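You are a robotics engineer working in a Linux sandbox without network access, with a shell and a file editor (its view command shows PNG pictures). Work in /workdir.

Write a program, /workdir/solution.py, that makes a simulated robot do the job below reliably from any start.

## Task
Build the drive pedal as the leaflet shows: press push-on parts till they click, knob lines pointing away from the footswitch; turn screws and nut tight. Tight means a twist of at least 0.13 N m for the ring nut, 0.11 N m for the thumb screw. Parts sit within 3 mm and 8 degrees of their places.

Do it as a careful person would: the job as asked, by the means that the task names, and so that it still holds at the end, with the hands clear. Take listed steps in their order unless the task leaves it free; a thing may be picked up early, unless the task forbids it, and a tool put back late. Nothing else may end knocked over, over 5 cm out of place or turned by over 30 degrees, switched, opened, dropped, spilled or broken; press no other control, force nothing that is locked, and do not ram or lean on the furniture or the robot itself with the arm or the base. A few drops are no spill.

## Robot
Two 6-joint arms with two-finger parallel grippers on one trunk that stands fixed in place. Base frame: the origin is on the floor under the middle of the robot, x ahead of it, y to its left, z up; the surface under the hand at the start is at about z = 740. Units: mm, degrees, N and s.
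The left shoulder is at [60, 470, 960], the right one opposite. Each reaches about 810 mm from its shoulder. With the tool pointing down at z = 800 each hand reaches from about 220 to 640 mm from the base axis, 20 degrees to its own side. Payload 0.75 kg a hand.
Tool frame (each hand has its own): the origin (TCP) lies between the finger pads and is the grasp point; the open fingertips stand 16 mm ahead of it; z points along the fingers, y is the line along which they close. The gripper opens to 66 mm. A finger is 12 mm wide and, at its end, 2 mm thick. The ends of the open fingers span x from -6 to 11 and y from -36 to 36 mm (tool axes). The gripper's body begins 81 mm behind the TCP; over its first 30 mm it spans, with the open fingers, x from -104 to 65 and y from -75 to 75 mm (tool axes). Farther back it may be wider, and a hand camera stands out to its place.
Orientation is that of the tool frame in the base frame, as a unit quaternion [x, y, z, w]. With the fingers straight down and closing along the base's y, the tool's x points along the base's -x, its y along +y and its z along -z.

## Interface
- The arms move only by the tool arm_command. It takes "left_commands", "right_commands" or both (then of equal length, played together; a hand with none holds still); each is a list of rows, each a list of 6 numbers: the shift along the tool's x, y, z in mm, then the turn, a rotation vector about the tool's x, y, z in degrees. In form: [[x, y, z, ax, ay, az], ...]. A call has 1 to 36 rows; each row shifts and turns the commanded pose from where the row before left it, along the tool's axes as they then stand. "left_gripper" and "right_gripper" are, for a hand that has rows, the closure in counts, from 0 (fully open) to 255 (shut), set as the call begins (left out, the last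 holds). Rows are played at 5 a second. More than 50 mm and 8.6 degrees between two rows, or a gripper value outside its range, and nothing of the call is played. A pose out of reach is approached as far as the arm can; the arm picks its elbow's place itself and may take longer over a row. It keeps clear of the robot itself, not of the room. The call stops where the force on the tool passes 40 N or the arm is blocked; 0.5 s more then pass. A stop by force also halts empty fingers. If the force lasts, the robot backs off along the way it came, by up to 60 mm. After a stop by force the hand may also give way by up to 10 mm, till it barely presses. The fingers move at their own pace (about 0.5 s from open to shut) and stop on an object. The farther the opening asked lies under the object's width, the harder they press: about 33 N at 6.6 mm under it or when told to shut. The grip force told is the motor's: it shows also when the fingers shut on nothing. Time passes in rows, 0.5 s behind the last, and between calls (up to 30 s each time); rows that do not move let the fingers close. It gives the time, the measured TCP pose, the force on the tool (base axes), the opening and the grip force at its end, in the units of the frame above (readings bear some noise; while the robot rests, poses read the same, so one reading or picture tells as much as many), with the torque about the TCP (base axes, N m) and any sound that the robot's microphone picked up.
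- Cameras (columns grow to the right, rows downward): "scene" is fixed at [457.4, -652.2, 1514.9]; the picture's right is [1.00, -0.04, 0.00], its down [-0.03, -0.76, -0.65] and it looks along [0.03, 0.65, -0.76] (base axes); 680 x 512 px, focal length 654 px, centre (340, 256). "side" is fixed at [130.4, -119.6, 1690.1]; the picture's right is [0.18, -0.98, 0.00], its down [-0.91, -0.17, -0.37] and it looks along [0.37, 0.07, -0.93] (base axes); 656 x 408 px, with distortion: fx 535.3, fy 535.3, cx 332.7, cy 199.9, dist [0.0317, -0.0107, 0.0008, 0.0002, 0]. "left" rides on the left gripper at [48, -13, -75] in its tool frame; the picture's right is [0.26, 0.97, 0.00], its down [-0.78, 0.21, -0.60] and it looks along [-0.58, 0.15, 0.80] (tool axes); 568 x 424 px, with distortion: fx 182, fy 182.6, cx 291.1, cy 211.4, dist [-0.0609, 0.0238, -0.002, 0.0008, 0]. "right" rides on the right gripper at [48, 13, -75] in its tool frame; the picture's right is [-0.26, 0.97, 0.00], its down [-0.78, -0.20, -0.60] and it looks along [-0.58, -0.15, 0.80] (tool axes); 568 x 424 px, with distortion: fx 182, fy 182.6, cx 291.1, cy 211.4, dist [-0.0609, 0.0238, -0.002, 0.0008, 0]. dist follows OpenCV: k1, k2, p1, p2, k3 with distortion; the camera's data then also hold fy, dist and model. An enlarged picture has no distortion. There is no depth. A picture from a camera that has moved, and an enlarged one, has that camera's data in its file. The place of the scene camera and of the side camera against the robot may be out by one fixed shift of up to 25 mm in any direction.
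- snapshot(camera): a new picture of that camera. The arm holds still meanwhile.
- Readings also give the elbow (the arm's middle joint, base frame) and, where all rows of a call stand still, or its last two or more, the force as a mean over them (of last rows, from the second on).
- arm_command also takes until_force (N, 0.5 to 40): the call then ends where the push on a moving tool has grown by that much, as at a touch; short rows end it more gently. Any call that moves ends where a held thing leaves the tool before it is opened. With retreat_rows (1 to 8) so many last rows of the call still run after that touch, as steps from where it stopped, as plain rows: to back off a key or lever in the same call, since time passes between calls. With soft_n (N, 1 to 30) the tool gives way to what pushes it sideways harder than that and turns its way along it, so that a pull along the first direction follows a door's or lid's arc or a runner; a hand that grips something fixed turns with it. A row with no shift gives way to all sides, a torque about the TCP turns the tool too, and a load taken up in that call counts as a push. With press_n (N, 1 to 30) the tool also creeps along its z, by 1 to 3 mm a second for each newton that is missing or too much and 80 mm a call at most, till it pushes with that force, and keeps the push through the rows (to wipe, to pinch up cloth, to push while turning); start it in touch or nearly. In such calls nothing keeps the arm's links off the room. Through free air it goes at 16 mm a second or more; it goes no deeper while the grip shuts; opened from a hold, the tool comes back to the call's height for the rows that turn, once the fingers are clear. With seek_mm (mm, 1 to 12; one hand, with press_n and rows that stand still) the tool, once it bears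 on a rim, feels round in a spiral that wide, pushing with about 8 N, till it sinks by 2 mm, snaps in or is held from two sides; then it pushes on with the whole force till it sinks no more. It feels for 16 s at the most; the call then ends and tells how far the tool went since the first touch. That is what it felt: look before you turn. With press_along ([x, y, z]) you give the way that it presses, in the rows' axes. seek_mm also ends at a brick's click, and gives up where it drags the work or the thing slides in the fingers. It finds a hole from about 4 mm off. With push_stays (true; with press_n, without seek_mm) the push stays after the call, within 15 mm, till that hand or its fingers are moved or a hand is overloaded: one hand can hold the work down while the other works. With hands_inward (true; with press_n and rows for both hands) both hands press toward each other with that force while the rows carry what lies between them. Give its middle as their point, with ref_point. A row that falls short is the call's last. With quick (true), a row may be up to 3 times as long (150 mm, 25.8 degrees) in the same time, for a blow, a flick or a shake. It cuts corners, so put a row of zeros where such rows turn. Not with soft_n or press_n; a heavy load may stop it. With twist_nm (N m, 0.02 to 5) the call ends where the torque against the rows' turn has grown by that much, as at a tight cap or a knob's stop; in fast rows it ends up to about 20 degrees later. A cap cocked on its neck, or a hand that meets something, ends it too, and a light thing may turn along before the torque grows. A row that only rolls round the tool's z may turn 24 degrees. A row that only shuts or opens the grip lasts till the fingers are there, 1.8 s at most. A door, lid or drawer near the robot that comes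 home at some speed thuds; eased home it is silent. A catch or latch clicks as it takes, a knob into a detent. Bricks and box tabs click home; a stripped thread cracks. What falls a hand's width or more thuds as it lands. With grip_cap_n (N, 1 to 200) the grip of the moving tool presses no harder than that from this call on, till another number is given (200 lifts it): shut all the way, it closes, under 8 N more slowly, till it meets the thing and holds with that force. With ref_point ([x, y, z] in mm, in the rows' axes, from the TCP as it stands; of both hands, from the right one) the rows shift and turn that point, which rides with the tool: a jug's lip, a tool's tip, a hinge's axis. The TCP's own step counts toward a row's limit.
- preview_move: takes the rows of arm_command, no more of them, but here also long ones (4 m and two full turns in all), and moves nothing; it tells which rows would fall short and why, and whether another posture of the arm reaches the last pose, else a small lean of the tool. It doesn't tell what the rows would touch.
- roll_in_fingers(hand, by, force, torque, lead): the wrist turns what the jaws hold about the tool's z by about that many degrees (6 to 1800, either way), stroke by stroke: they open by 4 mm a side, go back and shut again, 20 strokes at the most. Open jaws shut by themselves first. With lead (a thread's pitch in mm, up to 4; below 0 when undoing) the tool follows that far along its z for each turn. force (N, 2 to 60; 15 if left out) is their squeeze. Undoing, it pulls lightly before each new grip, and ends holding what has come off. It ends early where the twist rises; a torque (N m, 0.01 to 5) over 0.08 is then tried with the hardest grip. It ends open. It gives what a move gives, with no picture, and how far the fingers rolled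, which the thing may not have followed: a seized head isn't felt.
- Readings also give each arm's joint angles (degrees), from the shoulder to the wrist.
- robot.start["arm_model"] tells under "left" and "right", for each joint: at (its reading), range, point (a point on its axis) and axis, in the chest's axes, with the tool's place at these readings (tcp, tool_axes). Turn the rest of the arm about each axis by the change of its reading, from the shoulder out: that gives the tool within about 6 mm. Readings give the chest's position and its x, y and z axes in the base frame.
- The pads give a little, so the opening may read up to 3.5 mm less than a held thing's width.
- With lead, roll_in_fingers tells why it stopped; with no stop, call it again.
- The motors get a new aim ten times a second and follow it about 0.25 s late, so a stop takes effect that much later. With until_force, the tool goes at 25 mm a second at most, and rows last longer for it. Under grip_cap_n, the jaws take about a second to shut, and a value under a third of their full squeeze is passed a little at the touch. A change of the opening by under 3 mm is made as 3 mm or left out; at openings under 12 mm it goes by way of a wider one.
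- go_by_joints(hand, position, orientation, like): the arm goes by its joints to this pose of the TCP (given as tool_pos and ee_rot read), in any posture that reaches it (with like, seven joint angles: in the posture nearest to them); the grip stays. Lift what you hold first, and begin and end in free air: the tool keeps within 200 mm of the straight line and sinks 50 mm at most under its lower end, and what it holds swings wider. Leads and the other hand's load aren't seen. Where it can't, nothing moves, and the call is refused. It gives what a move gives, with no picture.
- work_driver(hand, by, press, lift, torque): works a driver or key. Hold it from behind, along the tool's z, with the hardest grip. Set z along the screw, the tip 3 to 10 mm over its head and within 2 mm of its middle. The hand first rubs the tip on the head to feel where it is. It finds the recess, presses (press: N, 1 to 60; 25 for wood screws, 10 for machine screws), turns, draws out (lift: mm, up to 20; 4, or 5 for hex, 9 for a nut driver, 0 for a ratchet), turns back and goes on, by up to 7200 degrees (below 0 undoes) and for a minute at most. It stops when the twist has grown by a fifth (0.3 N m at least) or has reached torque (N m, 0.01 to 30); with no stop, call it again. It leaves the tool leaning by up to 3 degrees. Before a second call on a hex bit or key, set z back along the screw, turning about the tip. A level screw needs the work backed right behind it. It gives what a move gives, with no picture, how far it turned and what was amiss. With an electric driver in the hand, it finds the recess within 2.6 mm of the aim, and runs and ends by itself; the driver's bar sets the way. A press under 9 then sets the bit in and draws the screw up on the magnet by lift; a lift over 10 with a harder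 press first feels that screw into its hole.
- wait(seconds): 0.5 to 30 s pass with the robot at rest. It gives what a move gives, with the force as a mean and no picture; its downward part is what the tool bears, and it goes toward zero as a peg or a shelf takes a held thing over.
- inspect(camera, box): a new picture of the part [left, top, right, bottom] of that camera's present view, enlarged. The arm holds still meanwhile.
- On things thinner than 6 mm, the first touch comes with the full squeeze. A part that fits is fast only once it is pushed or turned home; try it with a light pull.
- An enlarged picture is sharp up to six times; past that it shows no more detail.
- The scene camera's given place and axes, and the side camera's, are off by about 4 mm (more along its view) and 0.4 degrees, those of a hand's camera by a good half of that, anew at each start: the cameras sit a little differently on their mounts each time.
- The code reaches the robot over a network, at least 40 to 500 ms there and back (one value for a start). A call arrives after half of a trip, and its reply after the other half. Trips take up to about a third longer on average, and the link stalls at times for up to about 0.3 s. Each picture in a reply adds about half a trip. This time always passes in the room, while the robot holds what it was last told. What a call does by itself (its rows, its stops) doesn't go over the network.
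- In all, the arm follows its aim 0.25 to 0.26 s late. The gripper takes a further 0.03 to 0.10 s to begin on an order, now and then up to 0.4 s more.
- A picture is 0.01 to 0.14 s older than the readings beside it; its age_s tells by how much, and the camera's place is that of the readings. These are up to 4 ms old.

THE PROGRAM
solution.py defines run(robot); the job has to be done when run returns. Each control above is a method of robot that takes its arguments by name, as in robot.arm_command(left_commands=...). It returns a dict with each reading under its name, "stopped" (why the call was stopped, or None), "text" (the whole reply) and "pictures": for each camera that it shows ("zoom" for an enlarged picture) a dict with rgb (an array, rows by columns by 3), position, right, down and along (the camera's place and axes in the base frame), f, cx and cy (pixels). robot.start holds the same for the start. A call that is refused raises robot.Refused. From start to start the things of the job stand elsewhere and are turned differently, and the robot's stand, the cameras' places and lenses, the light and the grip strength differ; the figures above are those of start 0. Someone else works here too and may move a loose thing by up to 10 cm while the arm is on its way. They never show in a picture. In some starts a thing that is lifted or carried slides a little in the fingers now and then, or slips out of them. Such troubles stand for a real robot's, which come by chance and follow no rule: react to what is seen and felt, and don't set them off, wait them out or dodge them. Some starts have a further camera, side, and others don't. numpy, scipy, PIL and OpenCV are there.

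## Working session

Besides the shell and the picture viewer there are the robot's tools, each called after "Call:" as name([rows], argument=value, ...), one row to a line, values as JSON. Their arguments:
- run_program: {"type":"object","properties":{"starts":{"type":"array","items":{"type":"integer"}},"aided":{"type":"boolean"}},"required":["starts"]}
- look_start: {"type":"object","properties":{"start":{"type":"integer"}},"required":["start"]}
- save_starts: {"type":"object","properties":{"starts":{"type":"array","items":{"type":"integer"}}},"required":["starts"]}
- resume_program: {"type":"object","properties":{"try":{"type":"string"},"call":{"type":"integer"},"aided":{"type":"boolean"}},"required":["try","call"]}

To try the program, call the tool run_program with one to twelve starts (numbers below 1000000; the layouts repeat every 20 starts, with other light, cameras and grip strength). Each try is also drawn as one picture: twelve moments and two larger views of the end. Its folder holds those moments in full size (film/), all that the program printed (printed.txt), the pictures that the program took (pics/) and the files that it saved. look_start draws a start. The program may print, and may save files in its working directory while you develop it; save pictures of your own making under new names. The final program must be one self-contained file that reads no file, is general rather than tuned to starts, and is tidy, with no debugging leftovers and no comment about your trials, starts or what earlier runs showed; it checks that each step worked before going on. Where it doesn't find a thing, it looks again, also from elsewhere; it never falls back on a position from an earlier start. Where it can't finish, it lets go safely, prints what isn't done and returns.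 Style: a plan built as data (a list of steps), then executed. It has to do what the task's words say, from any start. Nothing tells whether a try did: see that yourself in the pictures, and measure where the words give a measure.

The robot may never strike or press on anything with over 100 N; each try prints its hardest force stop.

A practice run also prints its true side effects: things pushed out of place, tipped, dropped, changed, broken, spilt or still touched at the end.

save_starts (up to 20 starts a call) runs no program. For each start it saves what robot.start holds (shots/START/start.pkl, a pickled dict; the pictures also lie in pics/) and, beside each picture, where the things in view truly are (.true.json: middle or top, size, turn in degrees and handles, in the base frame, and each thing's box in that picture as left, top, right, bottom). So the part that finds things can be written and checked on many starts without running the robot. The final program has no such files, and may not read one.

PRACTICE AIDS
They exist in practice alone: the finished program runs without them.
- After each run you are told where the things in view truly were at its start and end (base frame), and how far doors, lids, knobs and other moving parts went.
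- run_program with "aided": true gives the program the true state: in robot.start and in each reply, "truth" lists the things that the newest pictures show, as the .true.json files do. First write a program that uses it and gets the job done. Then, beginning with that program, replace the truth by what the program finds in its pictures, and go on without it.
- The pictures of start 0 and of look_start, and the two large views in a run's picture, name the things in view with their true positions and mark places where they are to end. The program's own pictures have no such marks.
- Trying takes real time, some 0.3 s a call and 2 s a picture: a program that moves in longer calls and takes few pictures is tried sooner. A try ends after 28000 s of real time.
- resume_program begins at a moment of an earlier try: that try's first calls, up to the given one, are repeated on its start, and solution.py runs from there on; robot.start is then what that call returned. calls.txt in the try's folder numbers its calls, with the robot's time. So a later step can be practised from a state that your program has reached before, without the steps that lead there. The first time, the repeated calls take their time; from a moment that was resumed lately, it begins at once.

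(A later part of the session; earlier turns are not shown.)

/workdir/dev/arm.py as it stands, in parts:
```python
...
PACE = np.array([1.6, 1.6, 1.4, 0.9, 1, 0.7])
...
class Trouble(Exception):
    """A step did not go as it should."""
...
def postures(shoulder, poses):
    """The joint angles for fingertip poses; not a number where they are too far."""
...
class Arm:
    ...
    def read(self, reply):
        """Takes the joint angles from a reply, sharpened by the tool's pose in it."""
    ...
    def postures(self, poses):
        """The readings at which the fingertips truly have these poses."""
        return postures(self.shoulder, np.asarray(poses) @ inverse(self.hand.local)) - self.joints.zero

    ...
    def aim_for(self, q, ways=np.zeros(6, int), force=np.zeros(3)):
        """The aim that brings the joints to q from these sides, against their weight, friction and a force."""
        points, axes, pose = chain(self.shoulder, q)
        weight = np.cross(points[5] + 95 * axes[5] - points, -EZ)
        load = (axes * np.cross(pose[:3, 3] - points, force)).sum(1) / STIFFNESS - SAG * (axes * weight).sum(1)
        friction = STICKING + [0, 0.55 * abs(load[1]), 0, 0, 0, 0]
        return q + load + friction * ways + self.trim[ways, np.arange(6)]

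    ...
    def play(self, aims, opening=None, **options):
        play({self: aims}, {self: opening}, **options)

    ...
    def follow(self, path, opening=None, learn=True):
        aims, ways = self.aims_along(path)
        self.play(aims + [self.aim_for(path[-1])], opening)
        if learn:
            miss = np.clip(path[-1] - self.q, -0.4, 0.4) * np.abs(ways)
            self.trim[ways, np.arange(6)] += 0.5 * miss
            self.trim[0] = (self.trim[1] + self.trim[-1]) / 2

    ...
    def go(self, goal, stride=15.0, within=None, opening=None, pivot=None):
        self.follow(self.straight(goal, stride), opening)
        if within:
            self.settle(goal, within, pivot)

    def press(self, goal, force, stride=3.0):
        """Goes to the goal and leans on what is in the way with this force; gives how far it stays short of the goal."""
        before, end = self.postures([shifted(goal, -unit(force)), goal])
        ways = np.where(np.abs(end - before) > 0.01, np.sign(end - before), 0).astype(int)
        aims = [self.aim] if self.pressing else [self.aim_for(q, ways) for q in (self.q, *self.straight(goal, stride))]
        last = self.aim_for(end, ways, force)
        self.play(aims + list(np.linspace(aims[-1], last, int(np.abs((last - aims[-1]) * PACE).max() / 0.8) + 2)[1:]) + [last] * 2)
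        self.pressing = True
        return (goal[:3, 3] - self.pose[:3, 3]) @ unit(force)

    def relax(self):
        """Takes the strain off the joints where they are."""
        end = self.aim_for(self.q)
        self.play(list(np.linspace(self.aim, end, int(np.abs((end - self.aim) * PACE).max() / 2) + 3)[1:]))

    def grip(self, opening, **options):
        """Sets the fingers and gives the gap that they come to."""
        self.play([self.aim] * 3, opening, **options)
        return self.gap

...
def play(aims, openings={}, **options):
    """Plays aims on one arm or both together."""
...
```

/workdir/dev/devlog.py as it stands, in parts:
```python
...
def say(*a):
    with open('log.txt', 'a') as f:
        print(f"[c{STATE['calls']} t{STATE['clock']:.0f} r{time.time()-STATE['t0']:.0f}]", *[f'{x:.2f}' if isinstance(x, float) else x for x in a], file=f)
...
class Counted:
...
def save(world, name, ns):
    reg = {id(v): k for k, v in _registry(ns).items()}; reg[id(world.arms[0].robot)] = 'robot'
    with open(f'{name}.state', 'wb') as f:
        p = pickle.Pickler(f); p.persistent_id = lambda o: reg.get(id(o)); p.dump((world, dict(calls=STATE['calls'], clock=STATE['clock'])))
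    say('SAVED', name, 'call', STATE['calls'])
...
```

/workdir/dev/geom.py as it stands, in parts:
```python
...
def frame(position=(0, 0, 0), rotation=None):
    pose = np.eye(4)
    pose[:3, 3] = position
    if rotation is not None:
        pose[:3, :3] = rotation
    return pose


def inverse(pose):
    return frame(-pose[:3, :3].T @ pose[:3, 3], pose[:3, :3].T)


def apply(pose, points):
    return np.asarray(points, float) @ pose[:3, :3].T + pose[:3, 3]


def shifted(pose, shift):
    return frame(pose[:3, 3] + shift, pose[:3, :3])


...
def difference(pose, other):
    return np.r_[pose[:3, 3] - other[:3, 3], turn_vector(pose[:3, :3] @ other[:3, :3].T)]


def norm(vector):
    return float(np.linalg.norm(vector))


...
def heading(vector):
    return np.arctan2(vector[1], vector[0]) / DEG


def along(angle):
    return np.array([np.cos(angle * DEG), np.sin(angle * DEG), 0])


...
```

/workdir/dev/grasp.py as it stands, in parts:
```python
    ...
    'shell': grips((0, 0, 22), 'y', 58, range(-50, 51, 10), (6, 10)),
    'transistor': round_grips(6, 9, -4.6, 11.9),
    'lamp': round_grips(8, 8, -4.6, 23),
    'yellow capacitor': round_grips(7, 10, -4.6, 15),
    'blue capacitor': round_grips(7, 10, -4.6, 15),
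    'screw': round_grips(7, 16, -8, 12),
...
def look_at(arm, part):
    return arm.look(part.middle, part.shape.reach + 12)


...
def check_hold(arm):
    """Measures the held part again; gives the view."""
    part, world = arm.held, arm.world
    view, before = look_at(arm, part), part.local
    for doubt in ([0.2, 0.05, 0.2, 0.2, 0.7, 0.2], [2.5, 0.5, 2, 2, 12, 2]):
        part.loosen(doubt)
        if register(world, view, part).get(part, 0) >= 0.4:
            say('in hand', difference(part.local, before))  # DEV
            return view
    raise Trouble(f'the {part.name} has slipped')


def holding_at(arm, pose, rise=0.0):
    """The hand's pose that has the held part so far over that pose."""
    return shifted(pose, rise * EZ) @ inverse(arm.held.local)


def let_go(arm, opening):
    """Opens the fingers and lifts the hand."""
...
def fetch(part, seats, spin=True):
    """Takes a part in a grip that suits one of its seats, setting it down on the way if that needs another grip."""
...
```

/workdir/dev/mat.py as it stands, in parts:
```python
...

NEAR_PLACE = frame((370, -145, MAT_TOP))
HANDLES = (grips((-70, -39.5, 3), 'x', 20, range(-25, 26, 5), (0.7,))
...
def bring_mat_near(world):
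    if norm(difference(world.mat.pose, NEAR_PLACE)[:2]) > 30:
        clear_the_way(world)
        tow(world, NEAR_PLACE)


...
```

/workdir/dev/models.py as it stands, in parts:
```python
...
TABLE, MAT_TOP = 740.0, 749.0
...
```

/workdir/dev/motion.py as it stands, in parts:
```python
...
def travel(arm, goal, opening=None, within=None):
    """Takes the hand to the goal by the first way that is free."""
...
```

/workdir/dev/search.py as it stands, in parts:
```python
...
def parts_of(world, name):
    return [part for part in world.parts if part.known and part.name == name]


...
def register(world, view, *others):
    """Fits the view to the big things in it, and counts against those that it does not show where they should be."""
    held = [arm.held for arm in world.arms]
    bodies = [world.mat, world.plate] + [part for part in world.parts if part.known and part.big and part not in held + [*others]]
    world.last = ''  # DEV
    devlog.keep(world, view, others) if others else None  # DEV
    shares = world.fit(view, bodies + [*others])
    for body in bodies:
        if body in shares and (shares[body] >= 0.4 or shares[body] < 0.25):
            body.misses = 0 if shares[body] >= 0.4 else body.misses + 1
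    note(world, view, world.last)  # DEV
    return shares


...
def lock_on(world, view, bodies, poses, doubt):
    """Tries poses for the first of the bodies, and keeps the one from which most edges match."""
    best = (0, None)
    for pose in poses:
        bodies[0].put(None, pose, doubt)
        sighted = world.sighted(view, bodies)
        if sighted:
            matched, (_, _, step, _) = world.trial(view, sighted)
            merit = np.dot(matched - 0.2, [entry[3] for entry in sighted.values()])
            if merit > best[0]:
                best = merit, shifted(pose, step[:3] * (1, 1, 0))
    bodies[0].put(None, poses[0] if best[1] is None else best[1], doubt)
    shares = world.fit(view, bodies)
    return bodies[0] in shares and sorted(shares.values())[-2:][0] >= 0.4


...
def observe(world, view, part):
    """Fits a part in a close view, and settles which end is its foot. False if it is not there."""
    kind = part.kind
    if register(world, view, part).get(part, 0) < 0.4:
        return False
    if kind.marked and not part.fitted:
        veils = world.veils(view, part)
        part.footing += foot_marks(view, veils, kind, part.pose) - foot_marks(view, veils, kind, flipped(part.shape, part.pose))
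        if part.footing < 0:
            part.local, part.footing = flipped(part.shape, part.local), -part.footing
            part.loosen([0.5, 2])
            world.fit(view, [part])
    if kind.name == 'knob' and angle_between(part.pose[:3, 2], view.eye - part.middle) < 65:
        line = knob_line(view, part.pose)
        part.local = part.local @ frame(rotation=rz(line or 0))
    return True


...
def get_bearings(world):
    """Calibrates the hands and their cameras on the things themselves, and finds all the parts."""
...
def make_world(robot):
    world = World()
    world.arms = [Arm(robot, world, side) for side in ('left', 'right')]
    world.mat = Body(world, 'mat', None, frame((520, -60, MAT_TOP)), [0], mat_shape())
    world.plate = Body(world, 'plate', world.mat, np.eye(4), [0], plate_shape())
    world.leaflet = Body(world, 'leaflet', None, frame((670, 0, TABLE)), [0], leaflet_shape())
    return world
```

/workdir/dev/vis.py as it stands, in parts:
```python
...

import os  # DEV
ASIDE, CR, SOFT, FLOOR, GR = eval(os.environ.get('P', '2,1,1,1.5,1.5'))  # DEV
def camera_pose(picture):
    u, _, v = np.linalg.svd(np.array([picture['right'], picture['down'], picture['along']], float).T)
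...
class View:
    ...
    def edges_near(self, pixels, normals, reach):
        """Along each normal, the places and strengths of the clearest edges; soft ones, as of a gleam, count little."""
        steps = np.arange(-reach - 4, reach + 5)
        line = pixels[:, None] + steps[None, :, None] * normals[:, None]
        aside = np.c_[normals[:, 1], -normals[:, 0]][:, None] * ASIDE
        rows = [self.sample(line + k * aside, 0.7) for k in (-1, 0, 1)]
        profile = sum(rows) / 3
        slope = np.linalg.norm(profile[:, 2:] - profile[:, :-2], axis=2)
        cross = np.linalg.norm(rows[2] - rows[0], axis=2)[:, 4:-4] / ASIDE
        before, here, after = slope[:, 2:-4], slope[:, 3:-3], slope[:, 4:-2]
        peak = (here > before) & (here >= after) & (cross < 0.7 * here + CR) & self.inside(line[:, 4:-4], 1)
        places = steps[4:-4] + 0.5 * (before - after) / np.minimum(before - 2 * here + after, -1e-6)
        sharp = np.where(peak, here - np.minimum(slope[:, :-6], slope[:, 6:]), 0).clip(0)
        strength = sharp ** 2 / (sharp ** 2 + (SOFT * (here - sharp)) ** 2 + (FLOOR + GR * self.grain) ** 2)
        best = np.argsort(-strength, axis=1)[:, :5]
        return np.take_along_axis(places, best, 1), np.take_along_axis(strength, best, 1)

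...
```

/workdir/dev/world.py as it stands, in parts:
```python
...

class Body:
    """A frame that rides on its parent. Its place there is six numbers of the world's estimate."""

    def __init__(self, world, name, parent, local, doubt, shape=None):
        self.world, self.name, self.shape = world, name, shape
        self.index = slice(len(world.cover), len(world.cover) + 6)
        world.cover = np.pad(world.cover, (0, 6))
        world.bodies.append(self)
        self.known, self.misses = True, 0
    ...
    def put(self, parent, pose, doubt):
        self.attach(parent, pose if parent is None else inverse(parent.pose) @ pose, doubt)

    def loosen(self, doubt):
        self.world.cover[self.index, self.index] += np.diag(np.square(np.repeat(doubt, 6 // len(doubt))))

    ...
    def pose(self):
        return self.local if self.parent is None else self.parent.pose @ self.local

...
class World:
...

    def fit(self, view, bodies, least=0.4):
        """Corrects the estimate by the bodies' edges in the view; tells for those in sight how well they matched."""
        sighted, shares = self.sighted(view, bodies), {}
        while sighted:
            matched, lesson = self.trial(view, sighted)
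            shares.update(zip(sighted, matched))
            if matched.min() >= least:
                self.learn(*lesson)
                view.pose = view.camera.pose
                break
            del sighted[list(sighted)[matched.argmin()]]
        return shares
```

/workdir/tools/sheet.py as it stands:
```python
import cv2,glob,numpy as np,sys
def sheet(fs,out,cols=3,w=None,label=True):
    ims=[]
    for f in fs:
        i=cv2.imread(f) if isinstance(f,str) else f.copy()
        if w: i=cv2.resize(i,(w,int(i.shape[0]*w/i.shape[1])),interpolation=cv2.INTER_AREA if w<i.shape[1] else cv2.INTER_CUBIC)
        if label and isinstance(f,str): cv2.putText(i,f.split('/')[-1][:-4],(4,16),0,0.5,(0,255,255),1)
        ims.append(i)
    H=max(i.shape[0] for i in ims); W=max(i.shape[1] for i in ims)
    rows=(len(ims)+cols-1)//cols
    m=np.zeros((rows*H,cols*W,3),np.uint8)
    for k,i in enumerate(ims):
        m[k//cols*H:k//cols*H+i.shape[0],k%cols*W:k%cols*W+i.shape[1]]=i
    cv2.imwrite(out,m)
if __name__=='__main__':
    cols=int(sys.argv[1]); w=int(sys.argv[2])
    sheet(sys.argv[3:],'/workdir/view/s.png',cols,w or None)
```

```bash
cd /workdir && python3 - <<'E'
import re
p='/workdir/dev/vis.py'; s=open(p).read()
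s=re.sub(r"import os  # DEV\nASIDE.*\n","",s)
s=s.replace("[:, None] * ASIDE","[:, None] * 2").replace("[:, 4:-4] / ASIDE","[:, 4:-4] / 2").replace("0.7 * here + CR","0.7 * here + 1")
s=s.replace("(SOFT * (here - sharp)) ** 2 + (FLOOR + GR * self.grain) ** 2)","(here - sharp) ** 2 + (1.5 + 1.3 * self.grain) ** 2)")
open(p,'w').write(s)
p='/workdir/dev/world.py'; s=open(p).read()
s=s.replace("class Body:","MATCH = 0.45\n\n\nclass Body:").replace("def fit(self, view, bodies, least=0.4):","def fit(self, view, bodies):").replace("matched.min() >= least","matched.min() >= MATCH")
open(p,'w').write(s)
for f in ('search','grasp'):
    p=f'/workdir/dev/{f}.py'; s=open(p).read()
    s=s.replace(">= 0.4 or shares[body] < 0.25",">= MATCH or shares[body] < 0.28").replace(">= 0.4 else",">= MATCH else").replace("[0] >= 0.4","[0] >= MATCH").replace(", 0) < 0.4:",", 0) < MATCH:").replace(", 0) >= 0.4:",", 0) >= MATCH:")
    open(p,'w').write(s)
p='/workdir/dev/mat.py'; s=open(p).read()
s=s.replace("frame((370, -145, MAT_TOP))","frame((370, -165, MAT_TOP))")
open(p,'w').write(s)
p='/workdir/dev/arm.py'; s=open(p).read()
a=s.index("    def press("); b=s.index("    def relax")
s=s[:a]+'''    def press(self, goal, force, step):
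        """Sinks by a step towards the goal and leans on what is in the way; gives the height that is left."""
        target = shifted(goal, max(self.pose[2, 3] - goal[2, 3] - step, 0) * EZ)
        before, end = self.postures([shifted(target, EZ), target])
        ways = np.where(np.abs(end - before) > 0.01, np.sign(end - before), 0).astype(int)
        first, last = self.aim if self.pressing else self.aim_for(self.q, ways), self.aim_for(end, ways, -force * EZ)
        self.play(list(np.linspace(first, last, int(np.abs((last - first) * PACE).max() / 0.5) + 3)) + [last] * 2)
        self.pressing = True
        return self.pose[2, 3] - goal[2, 3]

'''+s[b:]
s=s.replace("""        self.play(aims + [self.aim_for(path[-1])], opening)
""","""        self.play(aims + [self.aim_for(path[-1])], opening)
        if np.abs(path[-1] - self.q).max() > 4:
            self.astray = True
            raise Trouble('the arm did not get to its place')
""")
open(p,'w').write(s)
E
grep -n '0\.4[^0-9]' dev/search.py dev/grasp.py dev/find.py | cut -c1-170
cat > dev/build.py <<'E'
from mat import *  # DEV


# ---------------------------------------------------------------- fitting the parts

Seat = collections.namedtuple('Seat', 'name base place entries finish')
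PROBES = [np.zeros(3)] * 2 + [0.6 * along(angle) for angle in (0, 120, 240)] + [1.1 * along(angle) for angle in (60, 180, 300)]


def line_up(arm, base, seat, rise):
    """Brings the held part to rest so far over its seat, as seen from close by."""
    foot = apply(arm.held.local, (0, 0, min(arm.held.shape.low[2], 0)))
    for _ in range(3):
        goal = holding_at(arm, base.pose @ seat, rise)
        arm.go(goal, 5, within=0.45, pivot=foot)
        check_hold(arm)
        say('lined up', difference(arm.held.pose, shifted(base.pose @ seat, rise * EZ)))  # DEV
        if norm((apply(arm.pose, foot) - apply(holding_at(arm, base.pose @ seat, rise), foot)) * (1, 1, 0.4)) < 0.45:
            return


def shaken(arm):
    """Allows for what a push may have shifted."""
    arm.hand.loosen([0.3, 0.08])
    arm.world.mat.loosen([0.8, 0.8, 0, 0, 0, 0.2])
    arm.world.plate.loosen([0.4, 0.4, 0, 0, 0, 0.2])


def enter(arm, base, seat, entry):
    """Gets the held part past a rim at that height over its seat, feeling around for the way in if it lands on the rim."""
    for probe in PROBES:
        line_up(arm, base, shifted(seat, probe), entry + 1.5)
        goal = holding_at(arm, base.pose @ shifted(seat, probe))
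        for force, step in ((0, 3), (2, 1.5)):
            height = arm.press(goal, force, step)
            say('enter', entry, height, difference(arm.pose, goal), devlog.force(arm))  # DEV
        if height < entry - 1.3:
            return
        arm.relax()
        arm.go(shifted(arm.pose, 2 * EZ), 3)
        shaken(arm)
    raise Trouble(f'the {arm.held.name} does not go in')


def sink(arm, goal, force):
    """Lowers the hand till it is at the goal or gets no further; gives the height that is left."""
    height = arm.pose[2, 3] - goal[2, 3]
    while True:
        last, height = height, arm.press(goal, force, 4)
        say('sink', force, height, difference(arm.pose, goal), devlog.force(arm))  # DEV
        if height < 0.5 or last - height < 1:
            return height


def lay_in(arm, goal):
    sink(arm, goal, 3)


def push_home(arm, goal):
    heard = len(arm.world.sounds)
    for force in (4, 8, 12, 16, 20, 24, 28):
        height = arm.press(goal, force, 2)
        say('push', force, height, difference(arm.pose, goal), devlog.force(arm))  # DEV
        if len(arm.world.sounds) > heard:
            break


def fit_part(world, seat):
    base = world.plate if seat.base == 'plate' else parts_of(world, seat.base)[0]
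    part = min((part for part in parts_of(world, seat.name) if not part.fitted), key=lambda part: -part.pose[2, 2])
    part, move = fetch(part, [base.pose @ frame(seat.place)])
    arm, local = move.arm, frame(seat.place, rz(heading((inverse(base.pose) @ move.end)[:3, 0])))
    travel(arm, holding_at(arm, base.pose @ local, seat.entries[0] + 13))
    check_hold(arm)
    for entry in seat.entries:
        enter(arm, base, local, entry)
    seat.finish(arm, holding_at(arm, base.pose @ local))
    arm.relax()
    shaken(arm)
    check_hold(arm)
    say('down', difference(part.pose, base.pose @ local))  # DEV
    let_go(arm, move.grip.width + 2 * move.last_play)
    shaken(arm)
    part.put(base, part.pose, [1, 2])
    part.fitted = True
    observe(world, look_at(arm, part), part)
    say('END', part.name, difference(part.pose, base.pose @ local))  # DEV


SEATS = [Seat('battery', 'plate', (-63, 0, 7), (13,), lay_in),
         Seat('board', 'plate', (15, 0, 13), (8,), lay_in),
         *[Seat('transistor', 'board', (-1, y, 7), (4.6,), push_home) for y in (0, 18, -18)],
         Seat('lamp', 'board', (-26, 0, 7), (4.6,), push_home),
         Seat('yellow capacitor', 'board', (-26, -18, 7), (4.6,), push_home),
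         Seat('blue capacitor', 'board', (-26, 18, 7), (4.6,), push_home),
         Seat('shell', 'plate', (0, 0, 7), (23, 15), lay_in)]
E
cat > solution.py <<'E'
import sys; sys.path.insert(0,'/workdir/dev')
import build as M, devlog
from build import *
def run(robot):
    w=make_world(devlog.Counted(robot))
    get_bearings(w); devlog.save(w,'found',vars(M))
    bring_mat_near(w); devlog.save(w,'near',vars(M))
    for k,seat in enumerate(SEATS):
        say('STEP',k,seat.name)
        fit_part(w,seat)
        devlog.save(w,f's{k}',vars(M))
E
cd dev && python3 -c "import build"
```

```text
dev/search.py:87:        view = behold([arm], point, 310, 250, way=(0.4, -0.3 * np.sign(arm.shoulder[1]), -1))
dev/search.py:90:        world.plate.attach(world.mat, np.eye(4), [0.7, 0.7, 0.05, 0.05, 0.05, 0.4])
dev/search.py:175:    for way, shift in ((-EZ, 0), ((0.5, 0.3, -1), (-50, 60, 0)), ((-0.3, -0.4, -1), (30, -50, 0))):
dev/find.py:21:    'brass': lambda red, blue, light: (blue < -0.45) & (blue > -1.1) & (red < 0.4),
dev/find.py:22:    'black': lambda red, blue, light: (light < 0.55) & (abs(blue) < 0.4) & (abs(red) < 0.45),
dev/find.py:79:    stride = max(0.4 * math.sqrt(shape.reach), 1.5 / scale)
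dev/find.py:160:        least = 0.4 * kind.share * min(1.0, (shape.high - shape.low).min() / 2 / (radius + 4)) ** 2
```

Call:
run_program(starts=[0,6,11])

```text
start 0: the program crashed; ended at 431 s after 145 calls; force stops 0; side effects: none; picture: runs/035_start0/film.png
truly, at the start (base frame, mm): block battery middle [395.0, 115.0, 753.0], turned -48.0 degrees; circuit board middle [530.0, 126.0, 781.0], turned -90.0 degrees; pedal shell middle [530.0, 40.0, 766.0], turned -90.0 degrees; nylon washer middle [545.0, -150.0, 758.0], turned -90.0 degrees; transistor middle [543.0, -234.0, 753.0], turned -134.0 degrees; transistor middle [674.0, -281.0, 745.0], turned -11.0 degrees; transistor middle [559.0, -126.0, 753.0], turned 75.0 degrees; blue capacitor middle [533.0, -165.0, 754.0], turned -156.0 degrees; yellow capacitor middle [615.0, -282.0, 766.0], turned -90.0 degrees; red lamp middle [585.0, -308.0, 753.0], turned 54.0 degrees; ring nut middle [545.0, -205.0, 761.0], turned -90.0 degrees; footswitch cap middle [402.0, -141.0, 751.0], turned 76.0 degrees; pointer knob middle [509.0, -202.0, 757.0], turned -177.0 degrees; pointer knob middle [424.0, -260.0, 757.0], turned 173.0 degrees; pointer knob middle [465.0, -331.0, 757.0], turned -53.0 degrees; thumb screw middle [587.0, -228.0, 757.0], turned 124.0 degrees
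truly, at the end (base frame, mm): block battery middle [379.0, 174.0, 748.0], turned -66.0 degrees; circuit board middle [530.0, 126.0, 781.0], turned -90.0 degrees; pedal shell middle [530.0, 40.0, 766.0], turned -90.0 degrees; nylon washer middle [545.0, -150.0, 758.0], turned -90.0 degrees; transistor middle [543.0, -234.0, 753.0], turned -134.0 degrees; transistor middle [674.0, -281.0, 745.0], turned -11.0 degrees; transistor middle [559.0, -126.0, 753.0], turned 75.0 degrees; blue capacitor middle [533.0, -165.0, 754.0], turned -156.0 degrees; yellow capacitor middle [615.0, -282.0, 766.0], turned -90.0 degrees; red lamp middle [585.0, -308.0, 753.0], turned 54.0 degrees; ring nut middle [545.0, -205.0, 761.0], turned -90.0 degrees; footswitch cap middle [402.0, -141.0, 751.0], turned 76.0 degrees; pointer knob middle [509.0, -202.0, 757.0], turned -177.0 degrees; pointer knob middle [424.0, -260.0, 757.0], turned 173.0 degrees; pointer knob middle [465.0, -331.0, 757.0], turned -53.0 degrees; thumb screw middle [587.0, -228.0, 757.0], turned 124.0 degrees
Traceback (most recent call last):
  File "solution.py", line 7, in run
    bring_mat_near(w); devlog.save(w,'near',vars(M))
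    ~~~~~~~~~~~~~~^^^
  File "/workdir/dev/mat.py", line 104, in bring_mat_near
    clear_the_way(world)
    ~~~~~~~~~~~~~^^^^^^^
  File "/workdir/dev/mat.py", line 47, in clear_the_way
    park(part)
    ~~~~^^^^^^
  File "/workdir/dev/mat.py", line 36, in park
    take(part, move)
    ~~~~^^^^^^^^^^^^
  File "/workdir/dev/grasp.py", line 203, in take
    arm.go(shifted(arm.pose, HOVER * EZ), 7)
    ~~~~~~^^^^^^^^^^^^^^^^^^^^^^^^^^^^^^^^^^
  File "/workdir/dev/arm.py", line 216, in go
    self.follow(self.straight(goal, stride), opening)
    ~~~~~~~~~~~^^^^^^^^^^^^^^^^^^^^^^^^^^^^^^^^^^^^^^
  File "/workdir/dev/arm.py", line 177, in follow
    self.play(aims + [self.aim_for(path[-1])], opening)
    ~~~~~~~~~^^^^^^^^^^^^^^^^^^^^^^^^^^^^^^^^^^^^^^^^^^
  File "/workdir/dev/arm.py", line 164, in play
    play({self: aims}, {self: opening}, **options)
    ~~~~^^^^^^^^^^^^^^^^^^^^^^^^^^^^^^^^^^^^^^^^^^
  File "/workdir/dev/arm.py", line 267, in play
    raise Trouble(f"the arm was stopped ({reply['stopped'] or 'out of reach'})")
arm.Trouble: the arm was stopped (stopped in row 8 (left hand): the held thing left the tool; the commanded pose is now the measured one)

start 6: the program crashed; ended at 469 s after 156 calls; force stops 0; side effects: none; picture: runs/035_start6/film.png
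truly, at the start (base frame, mm): block battery middle [434.0, 240.0, 757.0], turned -23.0 degrees; circuit board middle [554.0, 190.0, 780.0], turned 98.0 degrees; pedal shell middle [530.0, 90.0, 766.0], turned -90.0 degrees; nylon washer middle [545.0, -100.0, 758.0], turned -90.0 degrees; transistor middle [641.0, -75.0, 754.0], turned -47.0 degrees; transistor middle [586.0, -78.0, 754.0], turned -65.0 degrees; transistor middle [684.0, -219.0, 745.0], turned 133.0 degrees; blue capacitor middle [523.0, -114.0, 754.0], turned -47.0 degrees; yellow capacitor middle [615.0, -232.0, 766.0], turned -90.0 degrees; red lamp middle [615.0, -270.0, 770.0], turned -90.0 degrees; ring nut middle [545.0, -155.0, 761.0], turned -90.0 degrees; footswitch cap middle [408.0, -152.0, 751.0], turned -122.0 degrees; pointer knob middle [482.0, -88.0, 757.0], turned 123.0 degrees; pointer knob middle [402.0, -194.0, 749.0], turned -89.0 degrees; pointer knob middle [495.0, -267.0, 757.0], turned 89.0 degrees; thumb screw middle [545.0, -213.0, 765.0], turned -90.0 degrees
truly, at the end (base frame, mm): block battery middle [434.0, 240.0, 757.0], turned -23.0 degrees; circuit board middle [554.0, 190.0, 780.0], turned 98.0 degrees; pedal shell middle [530.0, 90.0, 766.0], turned -90.0 degrees; nylon washer middle [545.0, -100.0, 758.0], turned -90.0 degrees; transistor middle [641.0, -76.0, 754.0], turned -64.0 degrees; transistor middle [586.0, -79.0, 754.0], turned -44.0 degrees; transistor middle [684.0, -219.0, 745.0], turned 133.0 degrees; blue capacitor middle [524.0, -114.0, 754.0], turned -1.0 degrees; yellow capacitor middle [615.0, -232.0, 766.0], turned -90.0 degrees; red lamp middle [615.0, -270.0, 770.0], turned -90.0 degrees; ring nut middle [545.0, -155.0, 761.0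], turned -90.0 degrees; footswitch cap middle [437.0, -268.0, 755.0], turned 143.0 degrees; pointer knob middle [482.0, -88.0, 757.0], turned 123.0 degrees; pointer knob middle [451.0, -209.0, 757.0], turned 164.0 degrees; pointer knob middle [495.0, -267.0, 757.0], turned 89.0 degrees; thumb screw middle [545.0, -213.0, 765.0], turned -90.0 degrees
Traceback (most recent call last):
  File "solution.py", line 7, in run
    bring_mat_near(w); devlog.save(w,'near',vars(M))
    ~~~~~~~~~~~~~~^^^
  File "/workdir/dev/mat.py", line 104, in bring_mat_near
    clear_the_way(world)
    ~~~~~~~~~~~~~^^^^^^^
  File "/workdir/dev/mat.py", line 47, in clear_the_way
    park(part)
    ~~~~^^^^^^
  File "/workdir/dev/mat.py", line 35, in park
    raise Trouble(f'the {part.name} cannot be gripped where it lies')
arm.Trouble: the transistor cannot be gripped where it lies

start 11: the program crashed; ended at 2042 s after 572 calls; force stops 0; side effects: none; picture: runs/035_start11/film.png
truly, at the start (base frame, mm): block battery middle [424.0, 192.0, 757.0], turned -92.0 degrees; circuit board middle [530.0, 126.0, 781.0], turned -90.0 degrees; pedal shell middle [530.0, 40.0, 766.0], turned -90.0 degrees; nylon washer middle [545.0, -150.0, 758.0], turned -90.0 degrees; transistor middle [591.0, -276.0, 753.0], turned 6.0 degrees; transistor middle [655.0, -147.0, 745.0], turned -173.0 degrees; transistor middle [589.0, -119.0, 753.0], turned 60.0 degrees; blue capacitor middle [683.0, -261.0, 745.0], turned 72.0 degrees; yellow capacitor middle [615.0, -282.0, 766.0], turned -90.0 degrees; red lamp middle [615.0, -320.0, 770.0], turned -90.0 degrees; ring nut middle [545.0, -205.0, 761.0], turned -90.0 degrees; footswitch cap middle [425.0, -163.0, 755.0],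 turned -66.0 degrees; pointer knob middle [396.0, -121.0, 749.0], turned 89.0 degrees; pointer knob middle [434.0, -308.0, 757.0], turned -122.0 degrees; pointer knob middle [438.0, -416.0, 748.0], turned 148.0 degrees; thumb screw middle [675.0, -214.0, 748.0], turned -140.0 degrees
truly, at the end (base frame, mm): block battery middle [279.0, -20.0, 762.0], turned 24.0 degrees; circuit board middle [363.0, 23.0, 781.0], turned -89.0 degrees; pedal shell middle [364.0, -63.0, 766.0], turned -89.0 degrees; nylon washer middle [382.0, -253.0, 758.0], turned -89.0 degrees; transistor middle [437.0, -377.0, 753.0], turned 9.0 degrees; transistor middle [655.0, -147.0, 745.0], turned -173.0 degrees; transistor middle [427.0, -217.0, 754.0], turned 61.0 degrees; blue capacitor middle [683.0, -261.0, 745.0], turned 72.0 degrees; yellow capacitor middle [456.0, -383.0, 766.0], turned -88.0 degrees; red lamp middle [456.0, -421.0, 770.0], turned -89.0 degrees; ring nut middle [384.0, -308.0, 761.0], turned -88.0 degrees; footswitch cap middle [262.0, -269.0, 755.0], turned -65.0 degrees; pointer knob middle [293.0, -363.0, 757.0], turned -55.0 degrees; pointer knob middle [337.0, -407.0, 757.0], turned -121.0 degrees; pointer knob middle [279.0, -424.0, 757.0], turned 34.0 degrees; thumb screw middle [675.0, -214.0, 748.0], turned -140.0 degrees
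/workdir/dev/vis.py:92: RuntimeWarning: overflow encountered in multiply
  maps = np.minimum(4 * maps, 254).astype(np.uint8)
Traceback (most recent call last):
  File "solution.py", line 10, in run
    fit_part(w,seat)
    ~~~~~~~~^^^^^^^^
  File "/workdir/dev/build.py", line 71, in fit_part
    part, move = fetch(part, [base.pose @ frame(seat.place)])
                 ~~~~~^^^^^^^^^^^^^^^^^^^^^^^^^^^^^^^^^^^^^^^
  File "/workdir/dev/grasp.py", line 256, in fetch
    part = pin_down(part)
  File "/workdir/dev/grasp.py", line 250, in pin_down
    raise Trouble(f'the {part.name} cannot be made out')
arm.Trouble: the battery cannot be made out
```

```bash
cd /workdir; grep -v '\] v[0-9]' runs/035_start0/log.txt | cut -c1-170 | tail -5; echo; grep -v '\] v[0-9]' runs/035_start6/log.txt | cut -c1-170 | tail -16; echo;  grep -v '\] v[0-9]' runs/035_start11/log.txt | grep -v drag | cut -c1-170 | tail -32;  grep 'battery' runs/035_start11/log.txt | cut -c1-130 | tail -24
```

```text
[c127 t363 r384] SAVED found call 127
[c143 t426 r447] at grip battery [ 0.82 -0.06  0.41 -0.12 -0.11 -0.07] cost 3.37 z [ 0.  0. -1.] [ 0.01 -0.01 -1.  ] [0. 1. 7.]
[c144 t428 r448] gap 25.00 26
[c145 t431 r450]   ! arm_command stopped in row 8 (left hand): the held thing left the tool; the commanded pose is now the measured one []
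[c145 t431 r450]   new keys {'stopped in row 8 (left hand)': 'the held thing left the tool; the commanded pose is now the measured one'}

[c101 t295 r313] SAVED found call 101
[c115 t345 r355] at grip cap [ 0.84  0.28  0.22  0.1  -0.07 -0.08] cost 0.88 z [ 0.34  0.   -0.94] [ 0.31 -0.   -0.95] [3.01 0.   2.58]
[c116 t346 r359] gap 21.10 22
[c118 t349 r364] in hand [ 0.44 -0.1  -0.1  -0.06  0.24  0.02]
[c120 t357 r373] in hand [ 0.03 -0.03 -0.09  0.11 -0.02 -0.04]
[c121 t361 r377] set down [ 0.    0.05  1.57  0.03 -0.01  0.07]
[c138 t419 r421] at grip knob [-0.01  0.8   0.5   0.57 -0.04  0.35] cost 3.93 z [ 0.77  0.   -0.64] [ 0.65  0.01 -0.76] [3.06 0.   7.43]
[c139 t421 r422] gap 17.00 18
[c141 t424 r426] in hand [-0.05 -0.16 -0.07  0.02  0.11 -0.03]
[c144 t434 r438] in hand [-0.09 -0.09  0.05  0.1  -0.4  -0.1 ]
[c145 t438 r442] set down [ 0.02 -0.67  0.59 -0.2  -0.06  0.07]

[c196 t714 r725] SAVED found call 196
[c206 t751 r751] at grip knob [ 0.08  0.29 -0.53 -0.36  0.32  0.13] cost 0.00 z [ 0.  0. -1.] [-0.   -0.01 -1.  ] [0. 0. 4.]
[c207 t752 r753] gap 16.60 18
[c209 t755 r757] in hand [-0.16 -0.08  0.32  0.19 -0.25  0.  ]
[c211 t763 r765] in hand [-0.15 -0.07  0.25  0.14 -0.1   0.  ]
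[c212 t766 r769] set down [ 0.03  0.33  0.41 -0.11 -0.04  0.02]
[c221 t793 r792] at grip knob [ 0.24 -0.4   0.95  0.01 -0.08 -0.22] cost 3.27 z [ 0.64  0.   -0.77] [ 0.76 -0.01 -0.65] [3.86 0.   5.4 ]
[c222 t795 r793] gap 16.80 18
[c224 t798 r798] in hand [-0.21 -0.11 -0.03 -0.09 -0.58 -0.07]
[c227 t810 r812] in hand [-0.   -0.04  0.09  0.04  0.12  0.03]
[c228 t814 r817] set down [-0.77  0.23  0.03  0.17 -0.08  0.14]
[c265 t920 r1007] mat [-1.26  2.56 -0.23  0.02  0.    1.26]
[c265 t920 r1007] SAVED near call 265
[c265 t920 r1007] STEP 0 battery
[c272 t945 r1027] direct battery inf
[c272 t945 r1030] by stopover 3.10
[c275 t958 r1038] at grip battery [ 0.6   0.14  0.16 -0.03 -0.11 -0.23] cost 3.10 z [ 0.  0. -1.] [ 0.01 -0.01 -1.  ] [0. 1. 7.]
[c276 t960 r1040] gap 24.90 26
[c278 t962 r1043] in hand [ 0.37  0.05  0.23  0.98  1.48 -0.15]
[c280 t968 r1048] in hand [ 0.5  -0.12  0.88 -0.16  0.49 -0.18]
[c281 t972 r1052] set down [-0.33  0.82 -0.11  0.21  0.16  0.04]
[c287 t988 r1066] direct battery 6.60
[c287 t988 r1069] by stopover 4.35
[c290 t1003 r1078] at grip battery [-0.25 -0.27 -1.06  0.07  0.22  0.  ] cost 4.35 z [ 0.  0. -1.] [ 0. -0. -1.] [0. 1. 7.]
[c291 t1005 r1080] gap 24.90 26
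[c293 t1008 r1083] in hand [-0.33 -0.11  0.18 -0.1   1.35  0.17]
[c295 t1011 r1087] in hand [-0.01  0.01 -0.04  0.08 -0.16 -0.09]
[c296 t1015 r1090] set down [ 0.8  -0.15 -1.04  0.11 -0.17  0.12]
[c275 t958 r1038] at grip battery [ 0.6   0.14  0.16 -0.03 -0.11 -0.23] cost 3.10 z [ 0.  0. -1.] [ 0.01 -0.01 -1.  ] [0. 1. 7.]
[c278 t962 r1043] v127 l mat:0.93/0.1 battery:0.77/0.4 chi 4
[c280 t968 r1048] v128 l shell:0.91/0.5 board:0.70/0.2 battery:0.56/1.8 chi 31
[c285 t979 r1059] v129 l shell:0.88/0.7 board:0.72/0.4 battery:0.72/3.2 chi 9
[c287 t988 r1065] v130 l mat:0.82/0.9 board:0.72/0.7 battery:0.63/0.8 chi 38
[c287 t988 r1066] direct battery 6.60
[c289 t999 r1076] v131 l shell:0.89/0.4 board:0.71/0.6 battery:0.73/1.4 chi 15
[c290 t1003 r1078] at grip battery [-0.25 -0.27 -1.06  0.07  0.22  0.  ] cost 4.35 z [ 0.  0. -1.] [ 0. -0. -1.] [0. 1. 7.]
[c293 t1008 r1083] v132 l shell:0.90/0.4 board:0.71/0.5 battery:0.73/0.7 chi 4
[c295 t1011 r1087] v133 l mat:0.95/0.6 plate:0.80/0.8 shell:0.97/0.5 board:0.71/0.4 battery:0.71/0.1 chi 10
[c300 t1024 r1100] v134 l mat:0.88/0.3 shell:0.90/0.3 board:0.76/0.3 battery:0.47/6.1 chi 15
[c335 t1157 r1242] v153 r new battery 0.29 [278. -13. 763.]
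[c339 t1171 r1256] v156 r mat:0.97/0.5 shell:0.96/0.6 board:0.77/0.9 battery:0.62/1.9 chi 18
[c341 t1178 r1262] v158 r mat:0.95/0.5 shell:0.69/1.0 board:0.62/0.8 battery:0.61/8.2 chi 63
[c343 t1188 r1269] v160 r mat:0.98/0.1 shell:0.82/0.4 board:0.81/0.2 battery:0.59/2.1 chi 4
[c345 t1194 r1274] v162 r mat:0.98/0.0 shell:0.98/0.1 board:0.74/0.7 battery:0.64/0.1 chi 2
[c351 t1223 r1303] v166 r new battery 0.22 [278. -14. 760.]
[c353 t1229 r1309] v167 r mat:0.98/0.7 shell:0.76/0.7 board:0.74/0.7 battery:0.57/10.2 chi 22
[c355 t1238 r1315] v169 r mat:0.97/0.1 shell:0.77/0.2 board:0.86/0.3 battery:0.59/0.2 chi 3
[c357 t1244 r1321] v171 r mat:0.84/0.6 shell:0.83/0.2 board:0.68/0.4 battery:0.59/0.3 chi 5
[c359 t1250 r1326] v173 r mat:0.98/0.1 shell:0.88/0.4 board:0.73/0.2 battery:0.59/1.0 chi 2
[c361 t1257 r1332] v175 r mat:0.97/0.1 shell:0.72/0.3 board:0.85/0.3 battery:0.58/0.6 chi 4
[c363 t1263 r1338] v177 r mat:0.86/0.5 shell:0.83/0.2 board:0.67/0.7 battery:0.62/0.6 chi 5
[c572 t2041 r2168] v277 l new battery 0.42 [284. -22. 762.]
```

```bash
cd /workdir && grep 'new ' runs/035_start11/log.txt | cut -c1-100 | head -22; python3 tools/sheet.py 3 600 runs/035_start11/v0{129,133,134,135,160,171}.jpg
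```

```text
[c44 t113 r91] v19 r new screw 0.60 [ 679. -214.  747.]
[c46 t122 r104] v21 r new lamp 0.68 [ 619. -320.  770.]
[c56 t152 r135] v27 r new nut 0.79 [ 548. -205.  761.]
[c56 t152 r136] v28 r new washer 1.17 [ 548. -150.  758.]
[c88 t276 r286] v44 r new cap 0.51 [ 428. -161.  755.]
[c90 t283 r292] v46 r new knob 0.54 [ 441. -414.  748.]
[c92 t291 r299] v48 r new transistor 0.37 [ 594. -275.  752.]
[c92 t291 r300] v49 r new yellow capacitor 0.74 [ 618. -281.  770.]
[c94 t298 r308] v51 r new knob 0.44 [ 399. -119.  749.]
[c96 t305 r314] v53 r new blue capacitor 0.79 [ 686. -259.  746.]
[c99 t319 r327] v55 l new screw 0.45 [431. 175. 765.]
[c102 t337 r344] v57 r new transistor 0.56 [ 657. -146.  746.]
[c104 t343 r351] v59 r new transistor 0.55 [ 592. -118.  755.]
[c128 t432 r435] v71 r new knob 0.63 [ 497. -301.  756.]
[c196 t714 r725] v103 l new battery 0.61 [428. 193. 755.]
[c314 t1072 r1152] v142 l new screw 0.64 [300. -10. 767.]
[c335 t1157 r1242] v153 r new battery 0.29 [278. -13. 763.]
[c351 t1223 r1303] v166 r new battery 0.22 [278. -14. 760.]
[c504 t1774 r1811] v244 r new screw 0.61 [ 416. -381.  756.]
[c572 t2041 r2168] v277 l new battery 0.42 [284. -22. 762.]
```

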